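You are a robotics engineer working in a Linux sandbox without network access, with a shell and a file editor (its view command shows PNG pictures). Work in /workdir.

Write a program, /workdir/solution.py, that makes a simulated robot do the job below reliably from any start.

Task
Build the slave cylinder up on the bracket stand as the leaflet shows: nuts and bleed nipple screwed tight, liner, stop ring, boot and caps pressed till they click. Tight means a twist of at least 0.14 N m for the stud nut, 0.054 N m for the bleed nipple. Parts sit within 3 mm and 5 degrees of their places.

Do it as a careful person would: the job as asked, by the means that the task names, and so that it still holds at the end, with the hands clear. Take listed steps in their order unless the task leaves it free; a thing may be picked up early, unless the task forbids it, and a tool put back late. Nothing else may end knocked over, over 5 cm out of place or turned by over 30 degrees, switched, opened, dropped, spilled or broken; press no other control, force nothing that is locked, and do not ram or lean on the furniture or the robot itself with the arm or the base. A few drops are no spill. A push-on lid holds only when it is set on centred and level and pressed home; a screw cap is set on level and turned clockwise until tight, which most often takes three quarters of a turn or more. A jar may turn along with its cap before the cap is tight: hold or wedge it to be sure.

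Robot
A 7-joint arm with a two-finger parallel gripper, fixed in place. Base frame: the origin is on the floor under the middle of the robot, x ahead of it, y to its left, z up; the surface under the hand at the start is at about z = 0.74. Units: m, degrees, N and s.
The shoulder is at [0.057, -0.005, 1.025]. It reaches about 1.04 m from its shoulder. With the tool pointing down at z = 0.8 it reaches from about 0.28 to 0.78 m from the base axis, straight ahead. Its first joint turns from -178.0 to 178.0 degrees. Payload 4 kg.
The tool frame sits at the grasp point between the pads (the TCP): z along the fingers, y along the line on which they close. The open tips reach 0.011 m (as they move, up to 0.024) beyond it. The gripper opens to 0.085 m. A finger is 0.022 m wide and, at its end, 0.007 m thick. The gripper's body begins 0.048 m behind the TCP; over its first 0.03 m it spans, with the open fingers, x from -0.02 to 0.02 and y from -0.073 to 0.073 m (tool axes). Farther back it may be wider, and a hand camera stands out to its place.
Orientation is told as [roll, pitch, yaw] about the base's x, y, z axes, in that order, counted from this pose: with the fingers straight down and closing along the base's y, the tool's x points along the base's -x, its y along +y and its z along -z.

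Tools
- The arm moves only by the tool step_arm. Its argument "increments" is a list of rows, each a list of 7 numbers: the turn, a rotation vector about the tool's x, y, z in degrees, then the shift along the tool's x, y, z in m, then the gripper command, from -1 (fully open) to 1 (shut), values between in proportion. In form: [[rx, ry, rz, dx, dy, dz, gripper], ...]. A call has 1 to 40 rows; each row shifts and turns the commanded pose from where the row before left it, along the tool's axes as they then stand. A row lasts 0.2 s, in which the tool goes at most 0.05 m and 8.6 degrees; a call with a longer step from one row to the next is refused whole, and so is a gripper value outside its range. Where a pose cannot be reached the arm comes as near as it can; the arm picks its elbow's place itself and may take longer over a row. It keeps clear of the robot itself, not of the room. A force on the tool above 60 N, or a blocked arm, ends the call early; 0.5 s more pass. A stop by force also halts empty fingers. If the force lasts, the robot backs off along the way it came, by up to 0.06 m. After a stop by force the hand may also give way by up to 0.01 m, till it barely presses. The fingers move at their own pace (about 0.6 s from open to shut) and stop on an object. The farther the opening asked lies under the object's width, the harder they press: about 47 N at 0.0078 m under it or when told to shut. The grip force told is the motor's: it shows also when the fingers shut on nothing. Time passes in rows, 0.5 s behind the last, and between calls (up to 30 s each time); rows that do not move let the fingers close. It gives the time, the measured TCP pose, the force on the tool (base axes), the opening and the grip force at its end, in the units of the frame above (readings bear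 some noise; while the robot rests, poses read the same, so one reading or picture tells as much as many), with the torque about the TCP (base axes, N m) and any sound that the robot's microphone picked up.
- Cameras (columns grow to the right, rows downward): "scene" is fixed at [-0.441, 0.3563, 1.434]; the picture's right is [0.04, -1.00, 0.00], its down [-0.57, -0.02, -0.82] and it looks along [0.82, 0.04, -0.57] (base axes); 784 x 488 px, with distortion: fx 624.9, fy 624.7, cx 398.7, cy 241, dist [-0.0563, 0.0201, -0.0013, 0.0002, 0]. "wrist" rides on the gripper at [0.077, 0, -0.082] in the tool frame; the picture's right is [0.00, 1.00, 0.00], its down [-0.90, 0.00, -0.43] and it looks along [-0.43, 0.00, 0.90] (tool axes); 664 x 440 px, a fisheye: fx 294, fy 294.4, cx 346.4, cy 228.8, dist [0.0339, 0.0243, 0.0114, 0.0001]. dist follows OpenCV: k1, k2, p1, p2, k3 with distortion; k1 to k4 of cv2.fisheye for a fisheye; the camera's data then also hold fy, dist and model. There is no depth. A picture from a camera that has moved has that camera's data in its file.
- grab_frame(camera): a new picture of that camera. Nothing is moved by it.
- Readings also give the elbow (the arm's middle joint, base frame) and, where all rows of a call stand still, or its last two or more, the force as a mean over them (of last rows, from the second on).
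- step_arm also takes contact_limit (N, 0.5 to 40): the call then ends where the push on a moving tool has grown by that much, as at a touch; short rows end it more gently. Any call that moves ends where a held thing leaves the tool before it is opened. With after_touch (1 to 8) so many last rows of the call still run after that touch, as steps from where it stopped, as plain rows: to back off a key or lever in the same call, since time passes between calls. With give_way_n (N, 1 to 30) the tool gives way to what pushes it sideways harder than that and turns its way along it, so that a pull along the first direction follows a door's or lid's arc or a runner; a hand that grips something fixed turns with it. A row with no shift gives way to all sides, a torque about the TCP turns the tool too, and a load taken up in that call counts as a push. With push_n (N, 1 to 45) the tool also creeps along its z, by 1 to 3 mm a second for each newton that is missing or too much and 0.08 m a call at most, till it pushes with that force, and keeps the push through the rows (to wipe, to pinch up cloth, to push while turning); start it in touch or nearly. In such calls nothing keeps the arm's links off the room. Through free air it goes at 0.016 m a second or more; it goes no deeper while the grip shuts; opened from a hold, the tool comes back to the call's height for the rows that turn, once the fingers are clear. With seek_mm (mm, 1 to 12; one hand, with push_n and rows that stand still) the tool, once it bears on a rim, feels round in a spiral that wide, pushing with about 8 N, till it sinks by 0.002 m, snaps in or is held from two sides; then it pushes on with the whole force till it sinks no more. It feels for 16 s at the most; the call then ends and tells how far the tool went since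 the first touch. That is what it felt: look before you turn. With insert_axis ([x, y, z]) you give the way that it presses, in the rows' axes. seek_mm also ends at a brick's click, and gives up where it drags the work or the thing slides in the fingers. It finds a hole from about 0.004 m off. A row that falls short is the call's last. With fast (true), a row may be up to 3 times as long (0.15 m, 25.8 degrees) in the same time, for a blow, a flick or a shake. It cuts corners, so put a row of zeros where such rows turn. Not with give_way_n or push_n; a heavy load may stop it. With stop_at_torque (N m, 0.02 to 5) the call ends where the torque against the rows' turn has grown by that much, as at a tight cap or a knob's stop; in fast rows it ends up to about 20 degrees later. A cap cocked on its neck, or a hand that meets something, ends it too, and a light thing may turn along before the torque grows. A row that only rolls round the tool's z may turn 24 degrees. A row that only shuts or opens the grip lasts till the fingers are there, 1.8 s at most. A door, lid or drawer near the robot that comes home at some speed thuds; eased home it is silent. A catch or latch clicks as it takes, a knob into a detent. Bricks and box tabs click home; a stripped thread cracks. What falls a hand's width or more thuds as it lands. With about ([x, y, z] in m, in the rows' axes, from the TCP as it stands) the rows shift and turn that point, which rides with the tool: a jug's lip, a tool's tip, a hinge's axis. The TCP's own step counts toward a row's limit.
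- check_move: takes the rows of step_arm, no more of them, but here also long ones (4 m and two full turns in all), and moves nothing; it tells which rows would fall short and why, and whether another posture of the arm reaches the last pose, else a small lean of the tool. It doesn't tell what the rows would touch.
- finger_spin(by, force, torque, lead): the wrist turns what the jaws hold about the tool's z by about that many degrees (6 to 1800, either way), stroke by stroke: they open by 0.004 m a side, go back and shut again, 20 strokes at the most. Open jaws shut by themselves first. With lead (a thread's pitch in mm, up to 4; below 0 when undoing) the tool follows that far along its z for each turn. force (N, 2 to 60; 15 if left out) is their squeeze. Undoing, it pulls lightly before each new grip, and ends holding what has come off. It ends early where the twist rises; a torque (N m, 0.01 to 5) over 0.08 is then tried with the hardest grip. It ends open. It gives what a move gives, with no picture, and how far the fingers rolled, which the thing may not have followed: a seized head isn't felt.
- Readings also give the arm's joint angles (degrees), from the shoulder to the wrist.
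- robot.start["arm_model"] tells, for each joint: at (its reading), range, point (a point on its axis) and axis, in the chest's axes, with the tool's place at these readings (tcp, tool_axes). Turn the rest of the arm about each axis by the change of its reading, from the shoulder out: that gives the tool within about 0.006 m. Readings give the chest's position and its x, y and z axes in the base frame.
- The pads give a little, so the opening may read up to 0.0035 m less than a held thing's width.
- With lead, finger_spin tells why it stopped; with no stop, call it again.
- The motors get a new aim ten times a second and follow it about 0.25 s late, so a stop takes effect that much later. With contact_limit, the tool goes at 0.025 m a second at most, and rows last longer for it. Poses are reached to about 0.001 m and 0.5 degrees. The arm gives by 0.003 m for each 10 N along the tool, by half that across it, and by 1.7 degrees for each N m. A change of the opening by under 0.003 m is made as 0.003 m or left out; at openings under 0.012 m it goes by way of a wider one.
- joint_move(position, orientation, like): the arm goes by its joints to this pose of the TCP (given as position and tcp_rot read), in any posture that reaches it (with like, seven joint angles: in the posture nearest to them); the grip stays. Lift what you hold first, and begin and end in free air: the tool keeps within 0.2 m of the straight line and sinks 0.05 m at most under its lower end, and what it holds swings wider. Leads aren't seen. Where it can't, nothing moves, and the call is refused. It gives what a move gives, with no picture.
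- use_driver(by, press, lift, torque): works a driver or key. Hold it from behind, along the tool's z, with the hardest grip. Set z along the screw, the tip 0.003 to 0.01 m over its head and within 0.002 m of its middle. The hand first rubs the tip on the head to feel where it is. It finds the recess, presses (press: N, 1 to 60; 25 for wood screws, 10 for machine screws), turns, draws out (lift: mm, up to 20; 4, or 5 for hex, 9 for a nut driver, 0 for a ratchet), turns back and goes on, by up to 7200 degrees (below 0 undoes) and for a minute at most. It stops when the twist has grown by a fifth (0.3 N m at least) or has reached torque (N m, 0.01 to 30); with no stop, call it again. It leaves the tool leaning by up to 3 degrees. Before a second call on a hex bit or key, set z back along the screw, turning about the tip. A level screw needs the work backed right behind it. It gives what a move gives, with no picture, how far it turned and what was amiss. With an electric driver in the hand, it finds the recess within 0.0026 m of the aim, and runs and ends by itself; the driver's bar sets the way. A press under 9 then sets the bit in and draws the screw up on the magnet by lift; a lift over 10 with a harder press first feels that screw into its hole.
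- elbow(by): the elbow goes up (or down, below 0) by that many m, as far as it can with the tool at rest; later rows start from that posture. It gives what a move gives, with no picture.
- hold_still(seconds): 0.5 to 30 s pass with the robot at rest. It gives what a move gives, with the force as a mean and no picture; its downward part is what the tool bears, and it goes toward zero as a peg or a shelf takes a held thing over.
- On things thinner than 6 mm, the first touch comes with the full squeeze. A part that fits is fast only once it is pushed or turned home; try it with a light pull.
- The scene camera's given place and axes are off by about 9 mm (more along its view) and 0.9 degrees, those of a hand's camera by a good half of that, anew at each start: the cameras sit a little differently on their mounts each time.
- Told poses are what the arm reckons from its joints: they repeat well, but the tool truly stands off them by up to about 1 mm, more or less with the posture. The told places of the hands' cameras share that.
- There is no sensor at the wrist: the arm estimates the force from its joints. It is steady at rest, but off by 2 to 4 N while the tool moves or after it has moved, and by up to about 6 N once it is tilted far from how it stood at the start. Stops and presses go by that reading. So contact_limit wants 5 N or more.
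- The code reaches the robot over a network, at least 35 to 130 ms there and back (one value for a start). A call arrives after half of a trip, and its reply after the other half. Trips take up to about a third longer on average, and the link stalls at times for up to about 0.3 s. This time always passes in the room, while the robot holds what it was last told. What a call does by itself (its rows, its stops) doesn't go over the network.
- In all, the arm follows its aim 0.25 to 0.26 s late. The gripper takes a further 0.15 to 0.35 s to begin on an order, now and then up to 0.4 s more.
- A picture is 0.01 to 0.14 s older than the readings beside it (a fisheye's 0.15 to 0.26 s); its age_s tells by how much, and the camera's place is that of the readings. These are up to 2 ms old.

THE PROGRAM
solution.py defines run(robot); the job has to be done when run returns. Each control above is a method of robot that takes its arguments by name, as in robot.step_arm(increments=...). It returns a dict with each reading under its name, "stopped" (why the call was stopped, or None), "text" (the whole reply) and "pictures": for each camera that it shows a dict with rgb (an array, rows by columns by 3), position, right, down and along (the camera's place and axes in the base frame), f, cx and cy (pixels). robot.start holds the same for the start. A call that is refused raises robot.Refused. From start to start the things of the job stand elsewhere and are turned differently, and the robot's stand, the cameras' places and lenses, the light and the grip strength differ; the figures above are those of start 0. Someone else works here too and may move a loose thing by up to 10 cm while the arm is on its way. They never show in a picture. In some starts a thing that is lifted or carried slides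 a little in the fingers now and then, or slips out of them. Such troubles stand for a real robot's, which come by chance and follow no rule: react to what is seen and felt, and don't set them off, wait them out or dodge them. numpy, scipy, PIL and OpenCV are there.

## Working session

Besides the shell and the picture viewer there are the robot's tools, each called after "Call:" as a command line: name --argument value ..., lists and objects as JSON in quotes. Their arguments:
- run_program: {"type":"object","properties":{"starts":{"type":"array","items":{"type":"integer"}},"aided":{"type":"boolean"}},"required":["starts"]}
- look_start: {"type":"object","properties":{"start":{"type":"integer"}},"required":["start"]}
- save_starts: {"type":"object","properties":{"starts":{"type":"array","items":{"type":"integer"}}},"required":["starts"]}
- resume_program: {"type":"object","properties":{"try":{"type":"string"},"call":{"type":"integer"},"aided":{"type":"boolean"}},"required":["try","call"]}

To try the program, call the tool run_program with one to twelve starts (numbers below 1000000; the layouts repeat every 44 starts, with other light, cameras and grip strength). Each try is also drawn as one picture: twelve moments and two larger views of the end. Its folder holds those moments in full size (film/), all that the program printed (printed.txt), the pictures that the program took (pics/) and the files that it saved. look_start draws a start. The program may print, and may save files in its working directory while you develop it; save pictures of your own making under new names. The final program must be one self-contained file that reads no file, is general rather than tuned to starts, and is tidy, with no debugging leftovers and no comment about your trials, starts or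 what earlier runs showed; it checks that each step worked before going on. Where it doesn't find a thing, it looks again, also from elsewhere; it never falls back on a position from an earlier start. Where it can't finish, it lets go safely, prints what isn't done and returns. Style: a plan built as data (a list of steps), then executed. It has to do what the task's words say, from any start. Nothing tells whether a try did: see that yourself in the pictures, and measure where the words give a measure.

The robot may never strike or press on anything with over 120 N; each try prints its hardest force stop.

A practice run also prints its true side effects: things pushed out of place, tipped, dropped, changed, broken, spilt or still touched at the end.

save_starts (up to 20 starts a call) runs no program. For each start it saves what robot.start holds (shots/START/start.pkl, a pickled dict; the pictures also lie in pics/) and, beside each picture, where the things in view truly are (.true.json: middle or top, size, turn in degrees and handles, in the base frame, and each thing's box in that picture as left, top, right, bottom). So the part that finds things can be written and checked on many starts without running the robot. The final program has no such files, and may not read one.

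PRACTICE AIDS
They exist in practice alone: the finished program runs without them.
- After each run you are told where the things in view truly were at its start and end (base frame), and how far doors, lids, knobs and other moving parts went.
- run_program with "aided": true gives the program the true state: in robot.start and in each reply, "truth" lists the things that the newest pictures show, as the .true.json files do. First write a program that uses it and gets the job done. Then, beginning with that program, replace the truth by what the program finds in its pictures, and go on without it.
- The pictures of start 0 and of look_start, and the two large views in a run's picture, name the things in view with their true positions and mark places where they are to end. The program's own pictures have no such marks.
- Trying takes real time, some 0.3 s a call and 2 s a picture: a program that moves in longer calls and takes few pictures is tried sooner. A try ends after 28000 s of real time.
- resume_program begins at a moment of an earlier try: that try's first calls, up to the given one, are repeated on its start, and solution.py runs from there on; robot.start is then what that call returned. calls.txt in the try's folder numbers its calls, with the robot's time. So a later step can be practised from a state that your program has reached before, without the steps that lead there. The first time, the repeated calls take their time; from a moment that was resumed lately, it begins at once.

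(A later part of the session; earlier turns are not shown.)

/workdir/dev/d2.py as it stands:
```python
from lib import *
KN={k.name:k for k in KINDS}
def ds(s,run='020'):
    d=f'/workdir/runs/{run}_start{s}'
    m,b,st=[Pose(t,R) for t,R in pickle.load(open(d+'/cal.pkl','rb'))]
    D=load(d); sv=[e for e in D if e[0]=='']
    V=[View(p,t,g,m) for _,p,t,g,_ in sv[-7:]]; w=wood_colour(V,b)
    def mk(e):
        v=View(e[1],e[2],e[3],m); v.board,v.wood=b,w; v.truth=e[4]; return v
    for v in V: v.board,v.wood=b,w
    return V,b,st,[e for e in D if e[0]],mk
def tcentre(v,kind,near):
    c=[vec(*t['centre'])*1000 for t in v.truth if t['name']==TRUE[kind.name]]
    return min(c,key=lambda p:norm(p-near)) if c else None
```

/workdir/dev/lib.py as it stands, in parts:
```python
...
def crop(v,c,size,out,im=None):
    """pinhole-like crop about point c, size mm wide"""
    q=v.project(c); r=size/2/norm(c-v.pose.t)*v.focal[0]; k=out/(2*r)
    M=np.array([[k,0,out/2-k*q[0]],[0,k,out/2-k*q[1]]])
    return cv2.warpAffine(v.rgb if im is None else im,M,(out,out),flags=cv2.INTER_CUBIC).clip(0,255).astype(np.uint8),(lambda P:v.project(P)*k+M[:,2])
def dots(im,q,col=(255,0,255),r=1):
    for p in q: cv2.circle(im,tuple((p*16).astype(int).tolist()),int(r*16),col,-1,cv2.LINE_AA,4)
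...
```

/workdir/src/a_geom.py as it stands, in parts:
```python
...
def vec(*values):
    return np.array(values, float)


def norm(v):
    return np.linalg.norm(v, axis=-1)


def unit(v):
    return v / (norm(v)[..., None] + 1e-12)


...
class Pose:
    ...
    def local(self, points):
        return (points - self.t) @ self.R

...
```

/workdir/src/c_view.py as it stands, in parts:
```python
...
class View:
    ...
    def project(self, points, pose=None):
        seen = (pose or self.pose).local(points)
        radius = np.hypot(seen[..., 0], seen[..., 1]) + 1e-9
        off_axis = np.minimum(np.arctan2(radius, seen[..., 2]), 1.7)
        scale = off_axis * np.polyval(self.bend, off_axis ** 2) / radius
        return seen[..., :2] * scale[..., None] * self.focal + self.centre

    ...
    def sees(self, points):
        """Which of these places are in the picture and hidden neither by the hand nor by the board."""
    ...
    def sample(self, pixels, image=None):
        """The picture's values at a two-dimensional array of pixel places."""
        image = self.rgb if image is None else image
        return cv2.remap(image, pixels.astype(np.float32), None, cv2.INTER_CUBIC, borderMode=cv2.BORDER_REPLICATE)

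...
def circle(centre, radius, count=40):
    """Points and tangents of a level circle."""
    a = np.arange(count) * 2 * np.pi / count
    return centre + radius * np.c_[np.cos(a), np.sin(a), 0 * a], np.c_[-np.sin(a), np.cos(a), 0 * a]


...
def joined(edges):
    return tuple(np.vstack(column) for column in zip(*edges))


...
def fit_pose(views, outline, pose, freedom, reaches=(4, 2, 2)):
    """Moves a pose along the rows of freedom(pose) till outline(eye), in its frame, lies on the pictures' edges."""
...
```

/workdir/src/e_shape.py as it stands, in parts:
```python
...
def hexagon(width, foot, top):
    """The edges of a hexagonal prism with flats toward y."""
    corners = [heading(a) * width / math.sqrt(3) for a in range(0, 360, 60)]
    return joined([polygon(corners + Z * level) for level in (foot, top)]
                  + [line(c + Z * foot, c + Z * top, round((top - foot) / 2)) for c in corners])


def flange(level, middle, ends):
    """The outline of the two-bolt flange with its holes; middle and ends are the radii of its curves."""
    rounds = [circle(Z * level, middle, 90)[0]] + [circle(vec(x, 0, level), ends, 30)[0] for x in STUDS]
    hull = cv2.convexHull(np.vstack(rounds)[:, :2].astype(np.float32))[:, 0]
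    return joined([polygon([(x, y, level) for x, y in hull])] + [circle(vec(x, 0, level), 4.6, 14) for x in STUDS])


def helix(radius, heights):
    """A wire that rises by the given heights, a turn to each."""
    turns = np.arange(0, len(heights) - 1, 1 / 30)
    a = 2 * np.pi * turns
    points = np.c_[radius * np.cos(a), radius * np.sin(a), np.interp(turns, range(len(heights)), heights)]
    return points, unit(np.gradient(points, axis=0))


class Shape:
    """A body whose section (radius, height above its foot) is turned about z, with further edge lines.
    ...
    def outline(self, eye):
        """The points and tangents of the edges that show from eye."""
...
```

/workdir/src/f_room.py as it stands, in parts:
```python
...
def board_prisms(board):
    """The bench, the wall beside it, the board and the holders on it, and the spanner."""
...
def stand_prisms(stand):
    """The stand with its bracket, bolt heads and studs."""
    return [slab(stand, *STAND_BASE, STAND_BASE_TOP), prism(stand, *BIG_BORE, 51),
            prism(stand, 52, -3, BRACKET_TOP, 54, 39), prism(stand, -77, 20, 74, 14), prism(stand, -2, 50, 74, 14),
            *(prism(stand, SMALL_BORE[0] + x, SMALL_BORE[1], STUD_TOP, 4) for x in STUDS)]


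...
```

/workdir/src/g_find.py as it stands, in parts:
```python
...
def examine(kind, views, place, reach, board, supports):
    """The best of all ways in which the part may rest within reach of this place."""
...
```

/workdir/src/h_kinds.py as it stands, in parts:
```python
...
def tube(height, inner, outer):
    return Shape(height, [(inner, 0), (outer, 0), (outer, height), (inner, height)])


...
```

View /workdir/pics/t1.png

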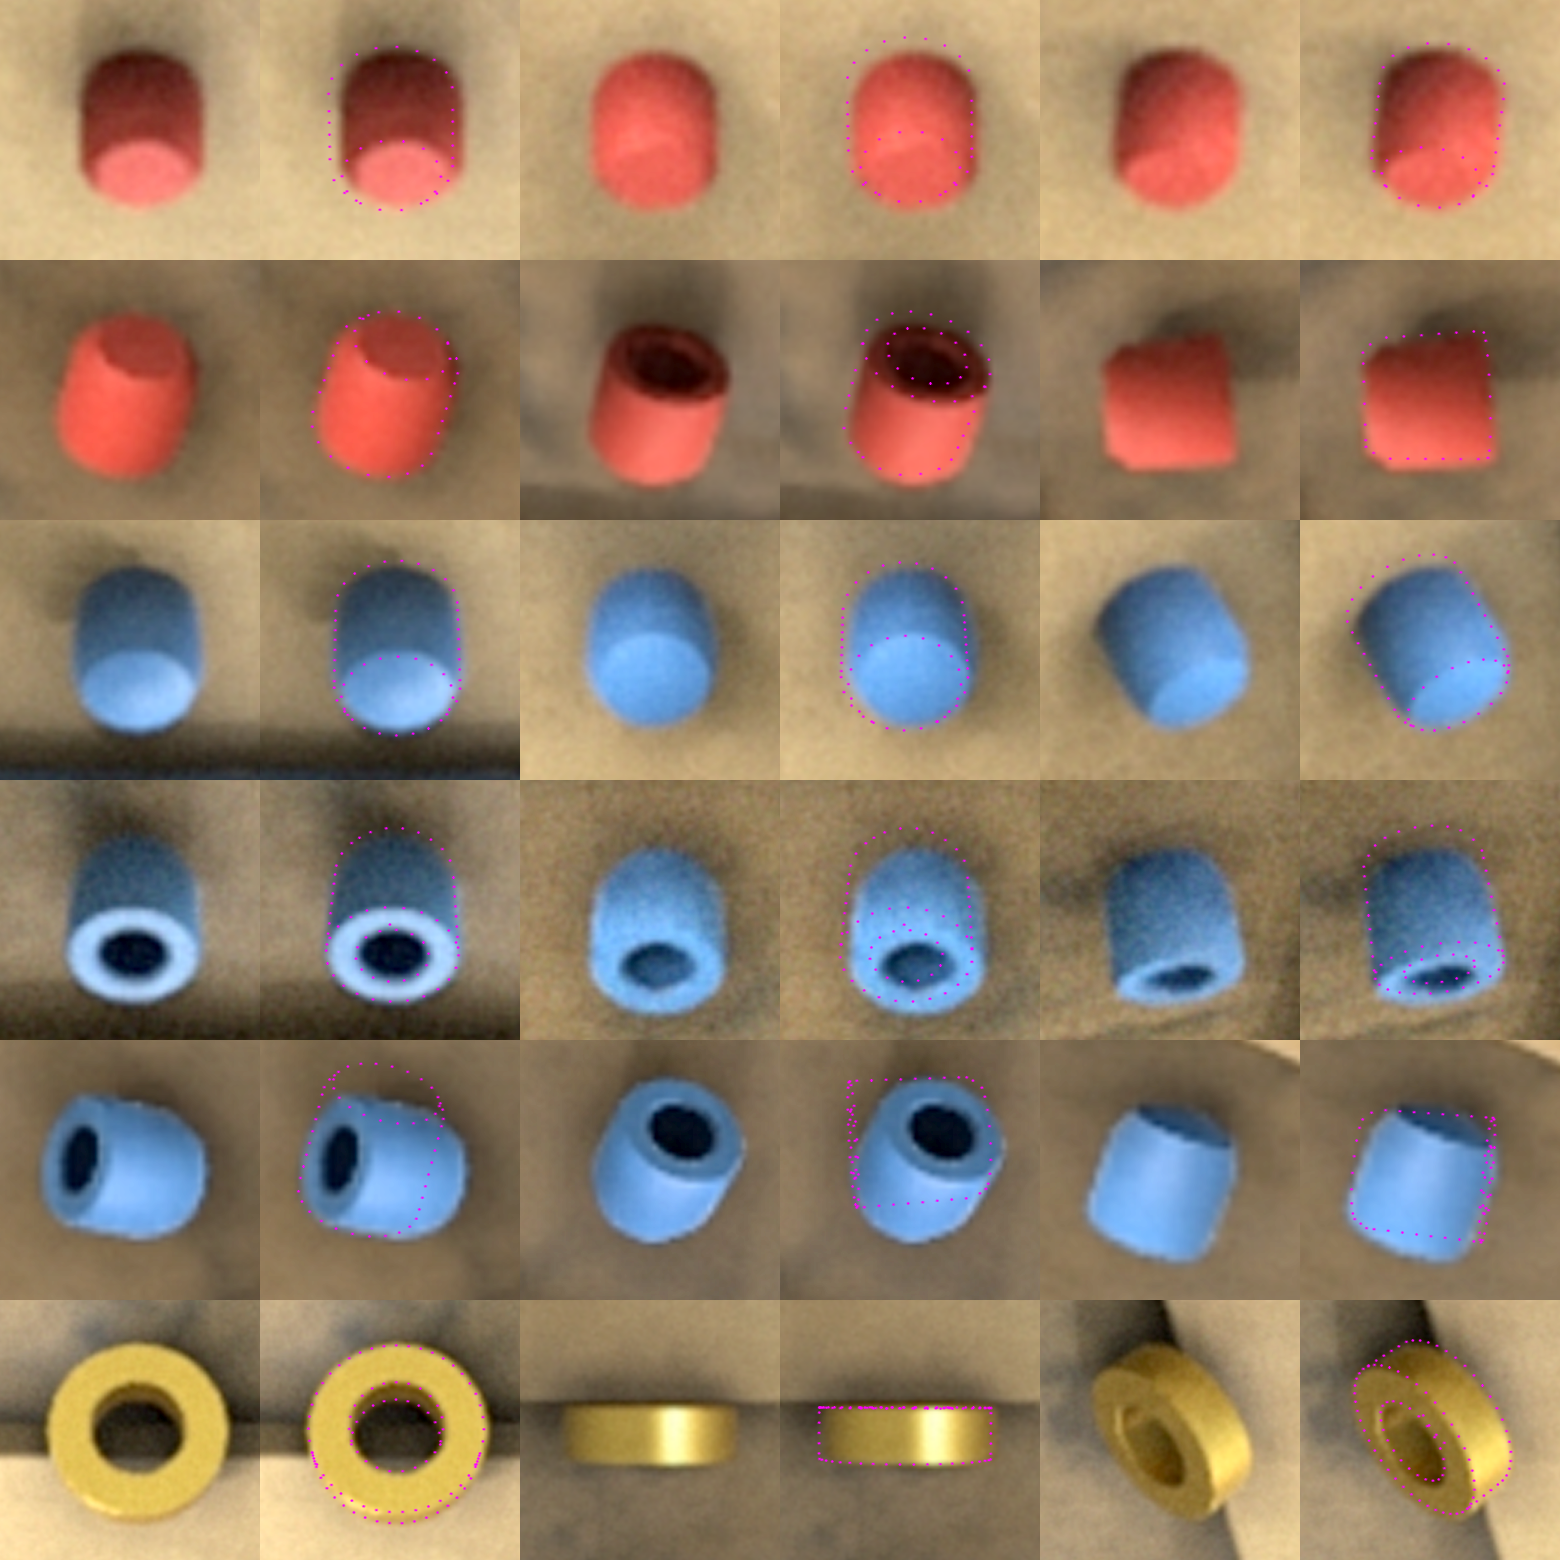

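View /workdir/pics/t2.png

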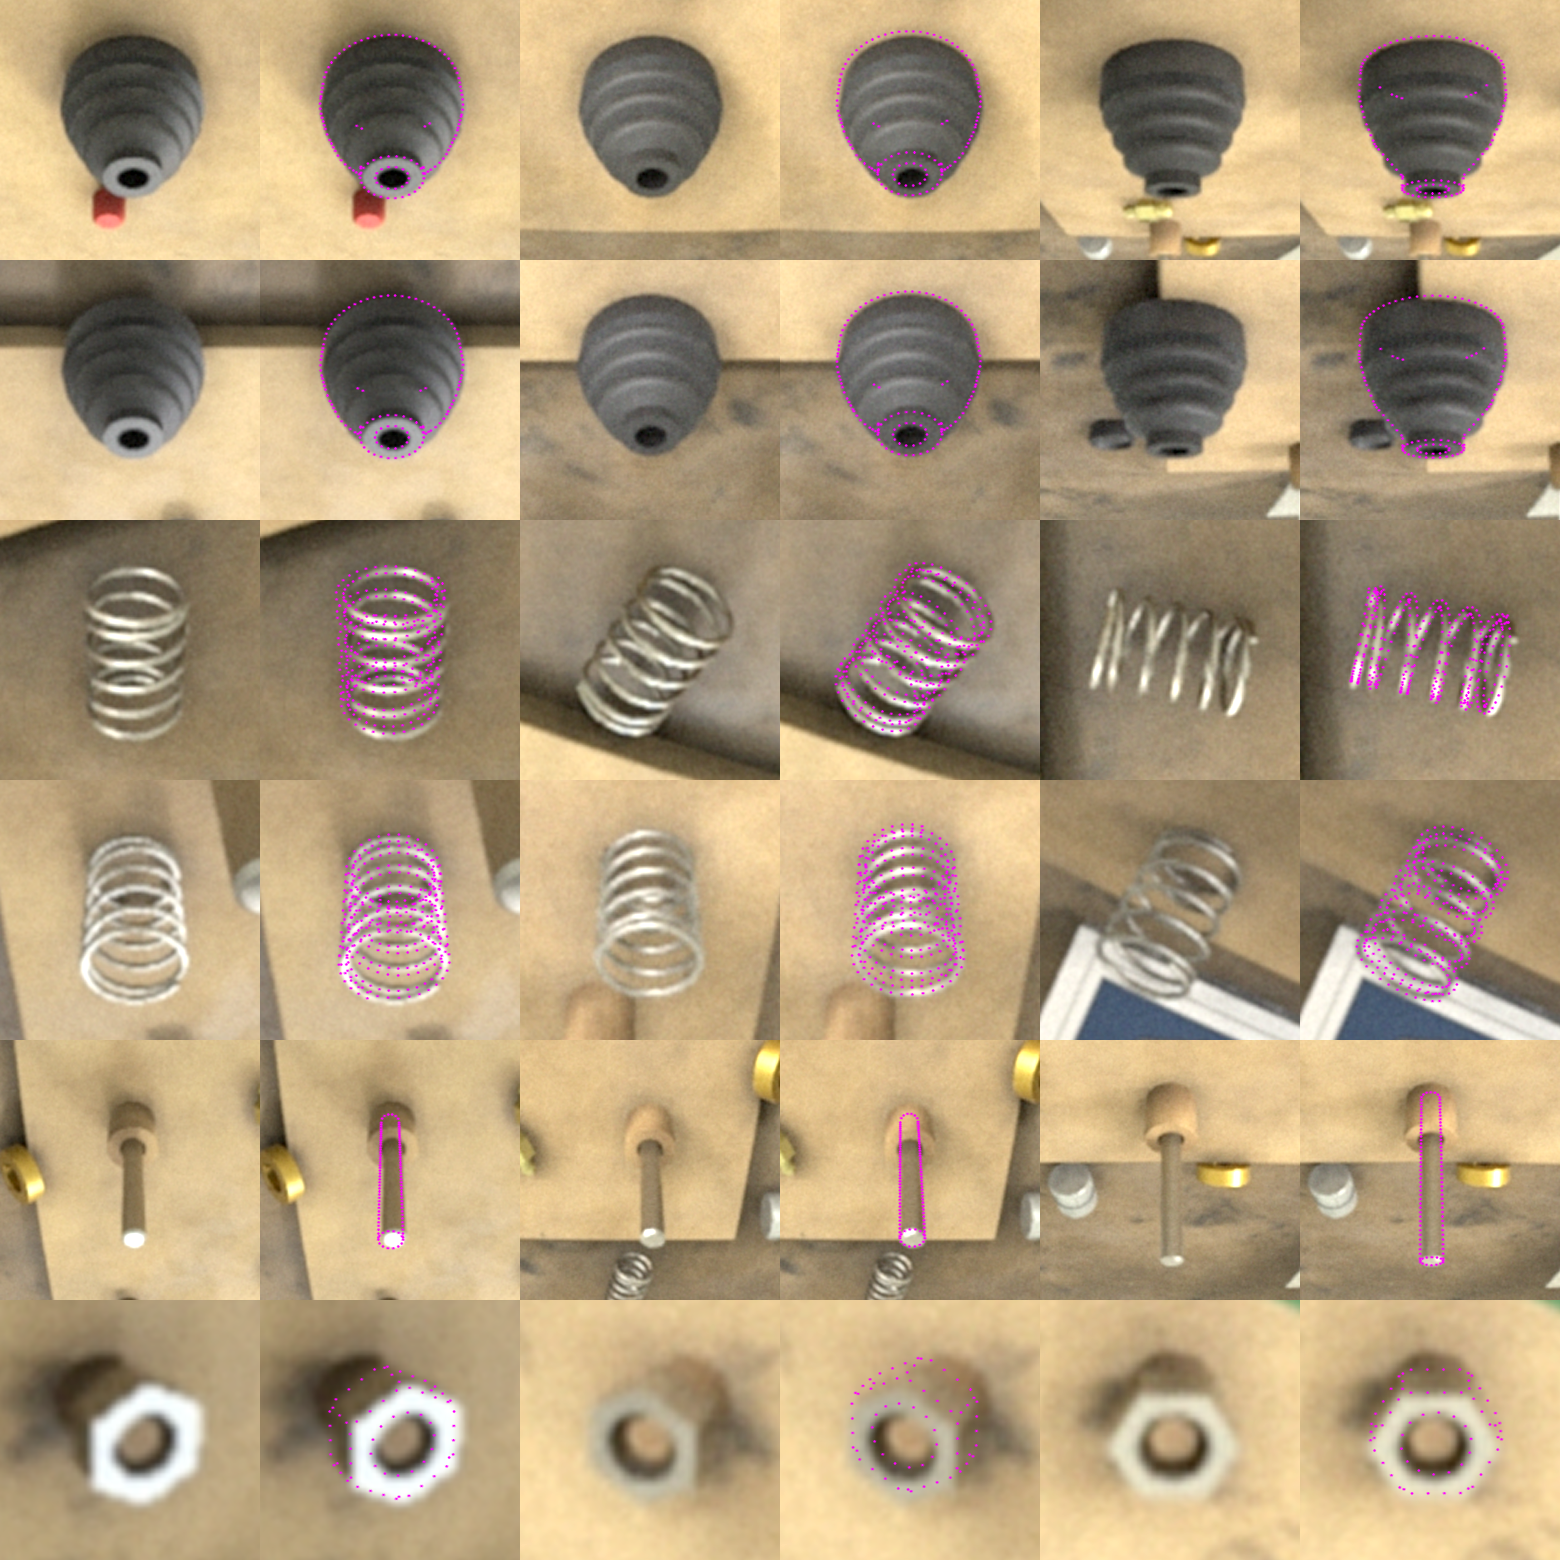

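```bash
cd /workdir/dev; cat > sopt.py <<'E'
from d2 import *
def boot(p):
    return Shape(36,[(18.5,0),(p[0],0),(p[0],p[1]),(p[2],p[3]),(p[4],p[5]),(p[6],p[7]),(p[8],p[9]),(p[10],p[11]),(p[12],p[13]),(p[14],p[15]),(p[14],36),(p[16],36),(p[16],30),(18.5,10)])
B={
'bleed nipple':(lambda p:Shape(28,[(0,0),(p[0],0),(p[1],p[2]),(p[1],p[3]),(0,p[3]),(0,p[4]),(p[5],p[4]),(p[5],p[6]),(p[7],p[8]),(p[7],p[9]),(p[10],28),(0,28)],hexagon(p[11],p[3],p[4]),core=(p[11]/2,p[3],p[4])),[3,4.5,2,10,18,3,22,3.7,24,26,2,11.5]),
'cup seal':(lambda p:Shape(10,[(0,p[0]),(p[1],p[0]),(p[2],0),(p[3],0),(p[4],p[6]),(p[5],10),(0,10)]),[3.5,9.8,10.6,12.4,11.7,11.9,5]),
'piston':(lambda p:Shape(26,[(0,0),(p[0]-.6,0),(p[0],.6),(p[0],p[1]),(p[2],p[1]),(p[2],p[3]),(p[0],p[3]),(p[0],26),(p[4],26),(p[5],p[6]),(p[5],14),(0,14)]),[12.3,7,11,15,7,4.2,21]),
'red cap':(lambda p:Shape(12,[(0,9),(p[0],9),(p[0],0),(p[1],0),(p[2],p[3]),(p[4],12),(0,12)]),[4,6.4,6.2,10,4.8]),
'blue tip':(lambda p:Shape(16,[(0,10),(p[0],10),(p[0],0),(p[1],0),(p[2],p[3]),(p[4],p[5]),(0,16)]),[4.3,7.8,7.8,11,6.6,15]),
'stop ring':(lambda p:tube(p[0],p[1],p[2]),[8.5,7.7,14.4]),
'boot':(boot,[21.7,10,19.5,12,20,16,17,19,17,22,14,25,13,29,8,31,4.3]),
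'spring':(lambda p:Shape(34,lines=helix(p[0],p[2:]),wire=p[1]),[11,.8,.8,2.4,9.7,17,24.3,31.6,33.2]),
'rod':(lambda p:Shape(74,[(0,p[1]),(p[0],p[1]),(p[0],74),(0,74)]),[3.8,16]),
'nut':(lambda p:Shape(p[2],lines=joined([hexagon(p[0],0,p[2]),circle(Z*p[2],p[1],14)]),core=(p[0]/2,0,p[2])),[13,4,6.2]),
'washer':(lambda p:tube(p[0],p[1],p[2]),[2.5,4.4,9.4]),
'liner':(lambda p:tube(p[0],p[1],p[2]),[16,35.4,39.8]),
'gasket':(lambda p:Shape(1.6,lines=joined([flange(1.6,p[0],p[1]),circle(Z*1.6,p[2],50)])),[25,11,19.5]),
}
def sm(v,shape,pose):
    P,T=shape.outline(pose.local(v.pose.t)); P=pose(P); T=T@pose.R.T; k=v.sees(P)
    if not k.any(): return np.zeros(0)
    px=v.project(P[k]); al=unit(v.project(P[k]+.1*T[k])-px); n=al[:,::-1]*(1,-1)
    d=v.sample((px+.7*n)[None],v.sq)[0]-v.sample((px-.7*n)[None],v.sq)[0]
    return np.log(1+norm(d)/.15)
out={}
for name in sys.argv[1:]:
    kind=KN[name]; build,p=B[name]; p=vec(*p); kind.shape=build(p); items=[]
    for s in (17,36,15,13,7,12):
        V,b,st,D,mk=ds(s); vs=[mk(e) for e in D if e[0][:-2]==name]
        if not vs or (name,s)==('blue tip',15): continue
        c=tcentre(vs[0],kind,vs[0].tool.t)
        if c is None: continue
        f=examine(kind,vs,c,4,b,board_prisms(b)+stand_prisms(st))
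        if f.quality<0: continue
        for v in vs:
            v.sq=cv2.GaussianBlur(np.sqrt(v.rgb+12),(0,0),.5); del v.evidence; items.append([v,f.pose,f.attitude])
    def refit():
        for it in items:
            v=it[0]; it[1]=fit_pose([v],kind.shape.outline,it[1],lambda q:np.array([[*v.pose.x,0,0,0],[*v.pose.y,0,0,0]]+([[0,0,0,*q.z]] if name in('spring','nut','gasket') else [])),(3,2))
    def J(p):
        sh=build(p); x=np.concatenate([sm(v,sh,q) for v,q,_ in items]); return x.mean()
    for step in (.6,.4,.3,.2,.1):
        refit(); best=J(p)
        for i in range(len(p)):
            for sg in (1,-1):
                for _ in range(3):
                    q=p.copy(); q[i]+=sg*step; j=J(q)
                    if j>best+.001: best,p=j,q
                    else: break
        kind.shape=build(p)
    print(name,len(items),np.round(p,1).tolist(),'%.3f'%best,flush=True)
    rows=[]
    for v,q,_ in items[:12:2]:
        im,pr=crop(v,q.t,2.2*max(kind.shape.radius,kind.shape.height/2)+6,260); im=(255*(im/max(120,np.percentile(im,99.5))).clip(0,1)**.8).astype(np.uint8); dots(im,pr(q(kind.shape.outline(q.local(v.pose.t))[0])),r=.8); rows.append(im)
    rows+=[rows[0]*0]*(6-len(rows)); cv2.imwrite(f'/workdir/pics/so_{name}.png',np.hstack(rows)[...,::-1])
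E
(python3 sopt.py 'bleed nipple' 'cup seal' piston 'red cap' 'blue tip' 'stop ring' nut > o1.txt 2>&1 &  python3 sopt.py boot spring rod washer liner gasket > o2.txt 2>&1; wait); cat o1.txt o2.txt; python3 -c "
import cv2,numpy as np
cv2.imwrite('/workdir/pics/t.png',np.vstack([cv2.imread(f'/workdir/pics/so_{n}.png') for n in ['bleed nipple','cup seal','piston','blue tip','boot','spring']]))"
```

```text
bleed nipple 15 [3.0, 4.5, 2.0, 9.4, 18.8, 2.4, 22.4, 3.3, 24.0, 26.2, 1.8, 11.8] 2.175
cup seal 18 [4.1, 9.8, 10.5, 11.8, 12.1, 11.5, 4.7] 2.290
piston 18 [12.5, 7.0, 10.7, 15.1, 6.9, 6.0, 21.0] 2.186
red cap 18 [4.1, 6.2, 6.2, 9.9, 4.6] 2.290
blue tip 15 [4.0, 7.2, 7.8, 11.8, 6.6, 15.0] 2.327
stop ring 18 [8.0, 7.7, 14.8] 2.591
Traceback (most recent call last):
  File "/workdir/dev/sopt.py", line 36, in <module>
    v.sq=cv2.GaussianBlur(np.sqrt(v.rgb+12),(0,0),.5); del v.evidence; items.append([v,f.pose,f.attitude])
                                                           ^^^^^^^^^^
AttributeError: 'View' object has no attribute 'evidence'
boot 15 [21.9, 10.1, 21.1, 13.4, 19.5, 16.4, 18.2, 19.2, 17.0, 22.2, 14.9, 25.6, 13.4, 29.0, 7.9, 32.2, 4.1] 2.573
spring 18 [10.7, 0.6, 1.1, 2.4, 9.7, 16.9, 23.7, 31.6, 34.1] 2.273
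rod 18 [3.9, 20.5] 2.208
washer 6 [0.1, 4.5, 9.7] 3.640
liner 6 [15.7, 35.6, 40.0] 2.619
gasket 6 [25.5, 11.8, 19.7] 2.654
```

View /workdir/pics/t.png

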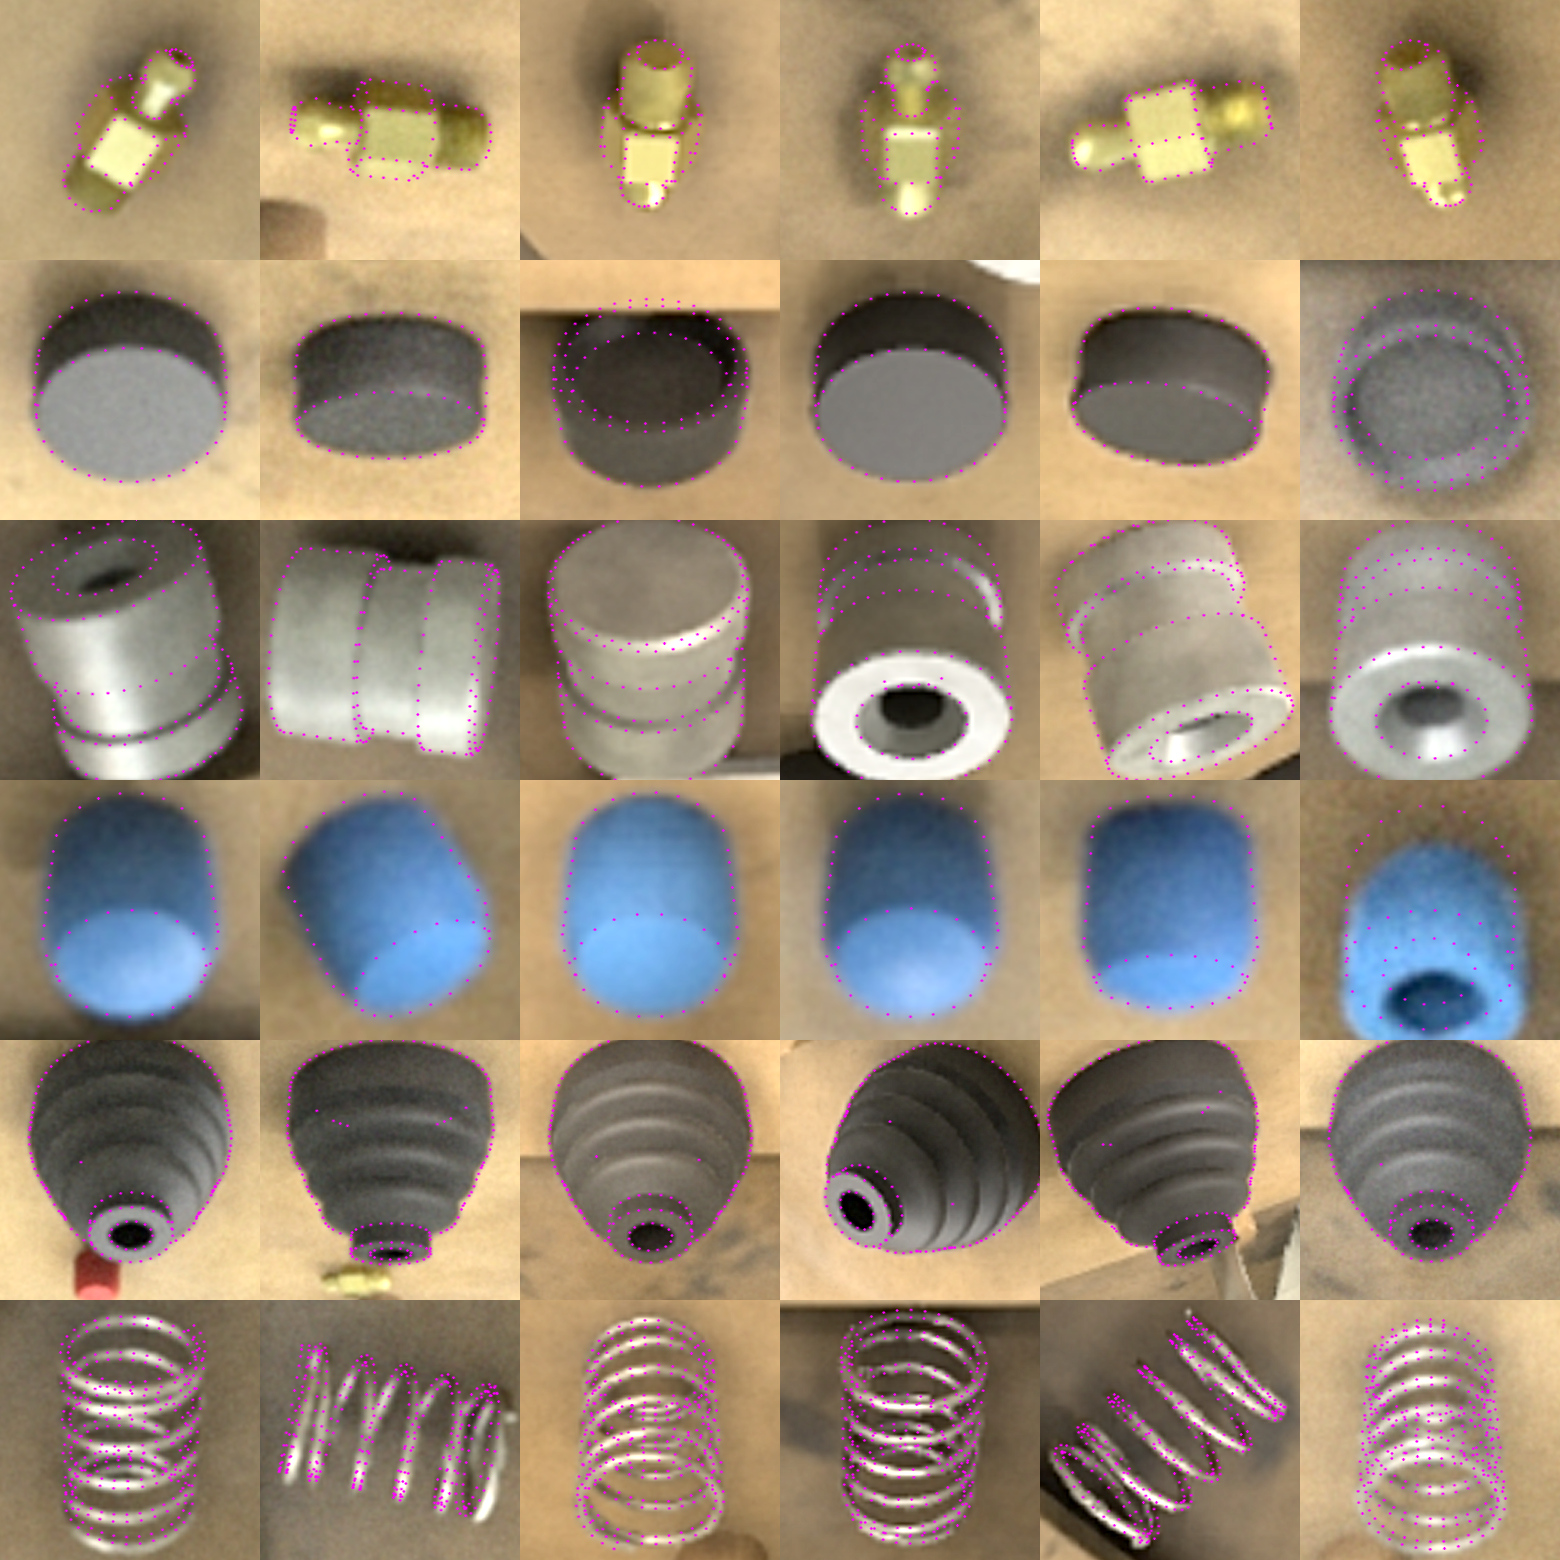

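```bash
cd /workdir/dev; ls; for f in e6.py e7.py e8.py e9.py; do [ -f $f ] && echo "== $f" && cat $f | head -60; done | head -150
```

```text
b.sh
base.py
cal.pkl
cal1.py
cal2.py
cal3.py
cal4.py
d2.py
ds.py
ds2.py
e1.py
e10.py
e2.py
e3.py
e4.py
e5.py
e6.py
e7.py
e8.py
e9.py
edge.py
fake.py
g1.py
g2.py
g3.py
g4.py
g5.py
g6.py
g7.py
geo1.py
geo2.py
geo3.py
hook.py
kin.py
lib.py
mask.npy
mk.sh
mont.py
o1.txt
o2.txt
p3.pkl
p4.pkl
rob.py
shapes.py
sopt.py
t_cal.py
t_col.py
t_dry.py
t_ex.py
t_peak.py
t_stand.py
tab.py
v1.py
x.py
x3.npy
== e6.py
def run(robot):
    r=X(robot)
    R=down(135)
    r.pick(B(-305.1,35,5),R,50,66,2,'gasket')
    r.over(B(SX,SY,0),R,50); r.to(B(SX,SY,92),R,50,still=2); r.lg('above')
    r.to(B(SX,SY,66),R,50,step=.003,contact_limit=5); r.lg('down')
    r.grip(60); r.go(r.cp+.04*Z,still=2); r.truth('gasket')
    R=down(225)
    r.pick(B(-185,29.9,9),R,79.6,85,4,'liner')
    R=down(135)
    r.over(B(-25.4,-3.4,0),R,80); r.to(B(-25.4,-3.4,68+9+4),R,79.6,still=2); r.lg('above'); r.shot('liner_c')
    r.to(B(-25.4,-3.4,68+1),R,79.6,step=.002,contact_limit=8); r.lg('down'); r.go(still=2); r.shot('liner_d')
    r.grip(85); r.go(r.cp+.03*Z,still=2); r.shot('liner_e'); r.truth('liner'); r.grip(62)
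    r.to(B(-25.4,-3.4,66),R,62,step=.002,contact_limit=8); r.lg('touch')
    for k in range(12):
        r.go(r.cp-.002*Z,still=1); r.lg('press')
        if r.o['ft_force'][2]>45 or 'click' in r.o['text']: break
    r.go(r.cp+.05*Z,still=2); r.shot('liner_f'); r.truth('liner')
    R=down(225)
    r.pick(B(-185.1,-80.1,68),R,36.5,50,8,'barrel',lift=.05)
    r.over(B(SX,SY,0),R,36.5,h=1.); r.to(B(SX,SY,68+68+4),R,36.5,still=2); r.lg('above'); r.shot('barrel_c')
    r.to(B(SX,SY,80),R,36.5,step=.003,contact_limit=8); r.lg('down'); r.go(still=2); r.shot('barrel_d')
    r.grip(50); r.go(r.cp+.04*Z,still=2); r.shot('barrel_e'); r.truth('barrel')
== e7.py
def run(robot):
    r=X(robot); r.g=G(50); np.set_printoptions(suppress=True)
    for k,(u,du) in enumerate(((-265,42),(-315,-38))):
        R=down(135)
        r.pick(B(u,-65,6.5),R,19,30,3,f'washer{k}')
        r.over(B(SX+du,SY,0),R,19); r.to(B(SX+du,SY,92),R,19,still=2); r.lg('above'); r.shot(f'washer{k}_c')
        r.to(B(SX+du,SY,78),R,19,step=.003,contact_limit=5); r.lg('down')
        r.grip(26); r.go(r.cp+.04*Z,still=2); r.shot(f'washer{k}_e'); r.truth('washer')
    r.pick(B(-265,-120,9),down(225),13,26,4,'nut0')
    du=42
    r.over(B(SX+du,SY,0),R,13); r.to(B(SX+du,SY,95),R,13,still=2); r.lg('above'); r.shot('nut0_c')
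    r.to(B(SX+du,SY,80),R,13,step=.002,contact_limit=5); r.lg('down'); r.truth('nut')
    for k in range(4):
        o=r.upd(robot.finger_spin(by=60 if k<2 else 360,lead=1.25)); r.lg('spin'); print(o['text'][:400], o['tcp_rot']); r.shot(f'spin{k}'); r.truth('nut')
== e8.py
def run(robot):
    r=X(robot); r.g=G(20); np.set_printoptions(suppress=True)
    r.grip(20); r.go(r.cp,down(132)); r.truth('nut')
    r.upd(robot.finger_spin(by=30,lead=1.25,torque=.2)); r.lg('spin'); print(r.o['text'][-300:]); r.truth('nut')
    r.upd(robot.finger_spin(by=30,lead=1.25,torque=.2)); r.lg('spin'); print(r.o['text'][-300:]); r.truth('nut')
    yaw=[t['yaw'] for t in robot.grab_frame(camera='wrist')['truth'] if 'nut' in t['name'] and t['centre'][2]>.8][0]
    r.cp,r.cR=r.p.copy(),r.R.copy(); r.go(r.cp,down(120+(yaw+270-120)%60))
    r.grip(0); r.lg('hard')
    for j in range(12):
        r.upd(robot.step_arm(increments=[[0,0,5,0,0,0,1]]+[[0,0,0,0,0,0,1]]*2)); r.lg('  turned'); r.truth('nut')
    r.shot('tight')
== e9.py
def run(robot):
    r=X(robot); np.set_printoptions(suppress=True)
    r.grip(20); r.go(r.cp+.04*Z)
    r.pick(B(-315.1,-120.1,9),down(225),13,26,4,'nut1')
    du=-38; R=down(165)
    r.over(B(SX+du,SY,0),R,13); r.to(B(SX+du,SY,95),R,13,still=2); r.lg('above')
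    r.to(B(SX+du,SY,80),R,13,step=.002,contact_limit=5); r.lg('down'); z=r.loc()[2]
    gc,go=G(9),G(19)
    turn=[[0,0,0,0,0,0,gc]]+[[0,0,20,0,0,.00125/18,gc]]*3; back=[[0,0,0,0,0,0,go]]+[[0,0,-20,0,0,0,go]]*3
    r.upd(robot.step_arm(increments=turn))
    for k in range(20):
        r.upd(robot.step_arm(increments=(back+turn)*(5 if k<6 else 1))); r.lg('strokes')
        if r.o['finger_gap']>.0134: break
    r.truth('nut'); r.shot('nut1_t')
    r.upd(robot.step_arm(increments=back+[[0,0,0,0,0,0,1]]+[[0,0,10,0,0,0,1]]*3)); r.lg('hard'); r.truth('nut')
    r.upd(robot.step_arm(increments=back[:1])); r.g=go; r.cp,r.cR=r.p.copy(),r.R.copy(); r.go(r.cp+.05*Z,down(135))
    for name,c,w,h,gz,yaw,ins in (('spring',[.7085,.184],24,34,24,135,22),('seal',[.517,.025],25,10,5,225,4),('piston',[.522,.189],25,26,18,225,16),('ring',[.556,.282],29,9,5,225,4)):
        u,v=uv([*c,0]); R=down(yaw)
        r.pick(B(u,v,gz),R,w,w+14,3,name); R=down(225)
        r.over(B(SX,SY,0),R,w); r.to(B(SX,SY,99.6+gz+3),R,w,still=2); r.lg('above'); r.shot(name+'_c')
        r.to(B(SX,SY,100.4),R,w,step=.002,contact_limit=5); r.lg('down')
        r.grip(w+8); r.lg('open'); r.go(r.cp+.02*Z,still=2); r.shot(name+'_e'); r.truth('spring','seal','piston','ring')
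```

```bash
cd /workdir/runs; ls -d 0*; for d in 01[1-6]*; do echo "== $d"; cut -c1-260 $d/printed.txt | tail -14; done | head -120
```

```text
002_start1
005_start3
006_start3
007_start3
008_start3
009_start3
010_start3
011_start3
012_start3
013_start3
014_start3
015_start3
016_start3
017_start3
019_start0
019_start12
019_start13
019_start15
019_start17
019_start26
019_start32
019_start33
019_start36
019_start38
019_start39
019_start7
020_start12
020_start13
020_start15
020_start17
020_start36
020_start7
== 011_start3
press t 71.0 tip [-25.13   3.81  64.95] a [ 1.5 -1.3 -0. ] F [3.7, 1.0, 15.3] T [0.68, -0.5, 0.05] gap 0.0623 gf 6.5  
press t 72.0 tip [-25.28   5.45  64.2 ] a [ 1.7 -1.6 -0. ] F [5.6, 3.0, 17.3] T [0.6, -0.45, 0.1] gap 0.0629 gf 7.9  
press t 73.0 tip [-25.31   7.35  63.08] a [ 1.9 -1.6 -0. ] F [6.1, 5.8, 18.1] T [0.34, -0.52, 0.1] gap 0.0632 gf 8.8  
press t 74.5 tip [-25.13   7.78  62.18] a [ 1.9 -1.8 -0. ] F [7.1, 5.2, 19.4] T [0.51, -0.46, 0.15] gap 0.0655 gf 9.5  
press t 75.6 tip [-25.13   9.22  61.28] a [ 2.  -1.8 -0. ] F [8.8, 5.8, 19.3] T [0.66, -0.33, 0.23] gap 0.0655 gf 10.2  
press t 76.6 tip [-25.34  10.34  60.44] a [ 2.1 -2.  -0. ] F [9.9, 7.9, 20.6] T [0.56, -0.43, 0.23] gap 0.0661 gf 11.6  
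press t 78.0 tip [-25.14   5.14  55.65] a [ 1.3 -1.5  0. ] F [-0.5, -3.1, 2.2] T [0.2, 0.09, 0.06] gap 0.0635 gf 0.1 stopped in row 2: the force on the tool passed its limit at  {'stops so far': '1, the hardest at 60 N'}
    steel liner [-24.7  -3.4  59.7] -135.0 0 [0.804, 0.82]
barrel at t 88.7 tip [-185.09  -80.48   69.83] a [-0.1 -0.1  0. ] F [-0.1, 0.6, 2.0] T [0.01, -0.03, -0.11] gap 0.0505 gf 0.3  {'stops so far': '1, the hardest at 60 N'}
barrel gripped t 90.9 tip [-184.58  -80.48   68.07] a [-0.2 -0.2  0. ] F [2.2, -1.3, 2.7] T [0.0, 0.02, -0.02] gap 0.0371 gf 38.7  {'stops so far': '1, the hardest at 60 N'}
barrel lifted t 93.2 tip [-185.15  -80.13  117.37] a [-0.1 -0.1  0. ] F [0.4, -0.1, -5.0] T [0.08, 0.1, -0.08] gap 0.0371 gf 38.8  {'stops so far': '1, the hardest at 60 N'}
above t 98.6 tip [ 85.6   -3.41 139.77] a [-0.1 -0.1  0. ] F [0.9, -1.7, -4.7] T [0.3, 0.12, -0.07] gap 0.0371 gf 38.8  {'stops so far': '1, the hardest at 60 N'}
down t 103.7 tip [85.6  -3.27 85.37] a [-0.1 -0.1  0. ] F [0.4, -0.6, -2.4] T [0.2, 0.0, 0.02] gap 0.0371 gf 39.2 stopped in row 21: the force on the tool changed by as much  {'stops so far': '1, the hardest at 60 N'}
    cylinder barrel [87.7  0.1 57.7] -45.0 0 [0.769, 0.851]
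== 012_start3
t: 257.2
position: [0.477, 0.296, 0.8606]
tcp_rot: [-0.1, -0.1, 14.8]
ft_force: [0.3, -0.8, 0.7]
mean force: [0.32, -0.75, 0.7]
ft_torque: [0.21, 0.0, -0.01]
finger_gap: 0.02
grasp_force: 0.1
joint angles: [60.3, 43.0, 42.6, 89.7, -32.1, 60.0, -174.2]
elbow: [0.2099, 0.2488, 1.329]
chest position: [-0.0, 0.0, 1.0248]
chest axes: [[1.0, 0.0, 0.0], [0.0, 1.0, 0.0], [0.0, 0.0, 1.0]]
stops so far: 1,  [-0.1, -0.1, 14.8]
    stud nut [128.   -3.4  86.6] 105.0 0 [0.835, 0.842]
== 013_start3
at t 266.9 tip [127.14  -3.47  84.2 ] a [-0.1  0.3 -0.3] F [0.3, 0.4, 1.6] T [0.0, -0.16, 0.13] gap 0.02 gf 0.1  
5 strokes t 281.2 tip [127.37  -2.84  83.7 ] a [-0.1 -0.2  0.2] F [-0.4, -0.2, 0.5] T [-0.04, -0.06, -0.08] gap 0.02 gf 0.1  
    stud nut [-315.4 -120.1   10.7] -45.0 0 [0.76, 0.766]
    stud nut [128.   -3.4  85.6] 167.0 0 [0.834, 0.841]
5 strokes t 296.5 tip [127.42  -2.45  81.6 ] a [-0.1 -0.2  0.3] F [-0.6, 0.4, -0.5] T [0.14, -0.15, 0.04] gap 0.02 gf 0.0  
    stud nut [-315.4 -120.1   10.7] -45.0 0 [0.76, 0.766]
    stud nut [128.   -3.4  84.6] -133.0 0 [0.833, 0.84]
5 strokes t 312.1 tip [128.04  -3.    79.99] a [-0.1 -0.1  0.3] F [0.4, 0.3, 0.7] T [0.11, 0.14, -0.1] gap 0.0197 gf 0.1  
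    stud nut [-315.4 -120.1   10.7] -45.0 0 [0.76, 0.766]
    stud nut [128.   -3.4  83.6] -70.0 0 [0.832, 0.839]
closed t 313.7 tip [127.75  -3.62  80.17] a [-0.2  0.1  0.1] F [0.8, -0.4, 1.1] T [0.12, 0.28, -0.14] gap 0.0148 gf 26.4  
  turned t 314.9 tip [127.69  -3.49  80.07] a [  0.1   0.2 -20. ] F [1.0, 0.4, 0.8] T [0.07, 0.02, 0.03] gap 0.0148 gf 26.5  
    stud nut [-315.4 -120.1   10.7] -45.0 0 [0.76, 0.766]
    stud nut [128.   -3.4  82.6] -90.0 0 [0.832, 0.839]
== 014_start3
  turned t 382.0 tip [127.14  -3.41  79.75] a [  0.    0.  -39.7] F [1.3, 0.4, 1.0] T [0.08, 0.08, -0.11] gap 0.0128 gf 22.6  
  turned t 383.3 tip [127.14  -3.41  79.75] a [  0.    0.  -49.9] F [-0.5, 0.0, 0.5] T [0.14, -0.13, -0.04] gap 0.0128 gf 22.2  
  turned t 384.5 tip [127.14  -3.27  79.65] a [  0.   0. -60.] F [0.7, 2.5, 2.2] T [-0.32, 0.05, 0.08] gap 0.0128 gf 21.8  
    stud nut [-315.4 -120.1   10.7] -45.0 0 [0.76, 0.766]
    stud nut [128.   -3.4  81.6] -90.0 0 [0.831, 0.837]
closed t 388.8 tip [127.21  -3.9   80.15] a [0.  0.  0.2] F [1.4, 1.0, 0.8] T [0.03, 0.13, 0.08] gap 0.0128 gf 21.9  
  turned t 390.0 tip [127.1   -3.86  80.15] a [ 0.   0.1 -9.9] F [0.9, 0.3, 0.3] T [0.13, 0.08, -0.01] gap 0.0128 gf 22.5  
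  turned t 391.2 tip [127.11  -3.64  80.05] a [ -0.1  -0.3 -20.2] F [0.5, 2.4, 1.0] T [-0.18, 0.01, 0.06] gap 0.0128 gf 22.4  
  turned t 392.4 tip [127.01  -3.6   80.05] a [ -0.1  -0.2 -29.9] F [0.2, 0.7, 0.3] T [-0.06, -0.01, -0.05] gap 0.0128 gf 22.2  
  turned t 393.6 tip [126.94  -3.5   80.05] a [  0.   -0.2 -40. ] F [1.1, 0.7, 0.9] T [0.17, 0.15, -0.03] gap 0.0133 gf 22.4  
  turned t 394.9 tip [127.09  -3.19  80.05] a [  0.1  -0.3 -49.7] F [0.5, 0.4, 1.1] T [0.09, -0.09, 0.13] gap 0.0133 gf 22.7  
  turned t 396.1 tip [126.96  -3.07  79.96] a [  0.1  -0.3 -59.7] F [2.0, 1.6, -0.1] T [-0.04, 0.18, 0.04] gap 0.0139 gf 25.9  
    stud nut [-315.4 -120.1   10.7] -45.0 0 [0.76, 0.766]
    stud nut [128.   -3.4  81.6] -138.0 0 [0.831, 0.837]
== 015_start3
    stud nut [-315.4 -120.1   10.7] -45.0 0 [0.76, 0.766]
    stud nut [128.   -3.4  81.6] -153.0 0 [0.831, 0.837]
  turned t 437.3 tip [127.72  -3.05  79.87] a [  0.1   0.1 -44.6] F [0.8, 0.3, 0.0] T [0.22, -0.13, 0.07] gap 0.0148 gf 45.7  
    stud nut [-315.4 -120.1   10.7] -45.0 0 [0.76, 0.766]
    stud nut [128.   -3.4  81.6] -153.0 0 [0.831, 0.837]
  turned t 438.7 tip [127.82  -3.06  79.87] a [  0.1   0.2 -50. ] F [1.6, 0.6, 0.2] T [0.08, 0.13, -0.09] gap 0.0148 gf 46.0  
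    stud nut [-315.4 -120.1   10.7] -45.0 0 [0.76, 0.766]
    stud nut [128.   -3.4  81.6] -153.0 0 [0.831, 0.837]
  turned t 440.0 tip [127.76  -3.02  79.86] a [  0.1   0.  -55. ] F [0.8, 1.2, 1.2] T [-0.01, 0.17, -0.11] gap 0.0145 gf 45.8  
    stud nut [-315.4 -120.1   10.7] -45.0 0 [0.76, 0.766]
    stud nut [128.   -3.4  81.6] -153.0 0 [0.831, 0.837]
  turned t 441.4 tip [127.71  -2.85  79.76] a [  0.2   0.1 -59.9] F [1.3, 0.1, 1.7] T [0.15, 0.18, -0.18] gap 0.0139 gf 45.8  
    stud nut [-315.4 -120.1   10.7] -45.0 0 [0.76, 0.766]
    stud nut [128.   -3.4  81.6] -153.0 0 [0.831, 0.837]
== 016_start3
    return spring [292.   40.4  16.7] 16.0 0 [0.752, 0.786]
    cup seal [85.6 -3.4 27.7] -142.0 0 [0.775, 0.785]
    cylinder piston [85.6 -3.4 45.7] -56.0 0 [0.785, 0.811]
    brass stop ring [193.7  42.6   3.7] 135.0 0 [0.752, 0.761]
ring at t 701.3 tip [193.29  42.16  11.61] a [-0.1 -0.   0.1] F [0.5, 1.6, 1.1] T [-0.07, -0.12, -0.05] gap 0.0429 gf 0.1 stopped in row 5: the force on the tool changed by as much a 
ring gripped t 703.1 tip [193.18  42.27  10.06] a [0.  0.  0.1] F [0.5, 2.2, 1.6] T [0.05, -0.03, 0.11] gap 0.0255 gf 0.1  
ring lifted t 704.9 tip [193.44  42.48  39.7 ] a [-0.1 -0.1  0.1] F [-0.2, 0.8, 1.2] T [-0.06, -0.22, -0.13] gap 0.0261 gf 0.1  
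above t 710.5 tip [ 85.6   -3.59 106.6 ] a [-0.1 -0.   0.1] F [0.9, 1.5, 1.8] T [0.12, 0.14, -0.05] gap 0.0261 gf 0.1  
down t 712.0 tip [85.6  -2.74 99.5 ] a [-0.1 -0.   0.1] F [0.9, 1.3, 1.0] T [0.0, 0.08, 0.05] gap 0.0261 gf 0.0  
open t 713.8 tip [ 85.67  -2.67 100.44] a [-0.1 -0.   0.1] F [0.9, 1.3, 1.0] T [0.02, 0.07, 0.06] gap 0.0368 gf 0.0  
    return spring [292.   40.4  16.7] 16.0 0 [0.752, 0.786]
    cup seal [85.6 -3.4 27.7] -142.0 0 [0.775, 0.785]
    cylinder piston [85.6 -3.4 45.7] -56.0 0 [0.785, 0.811]
    brass stop ring [193.7  42.6   3.7] 135.0 0 [0.752, 0.761]
```

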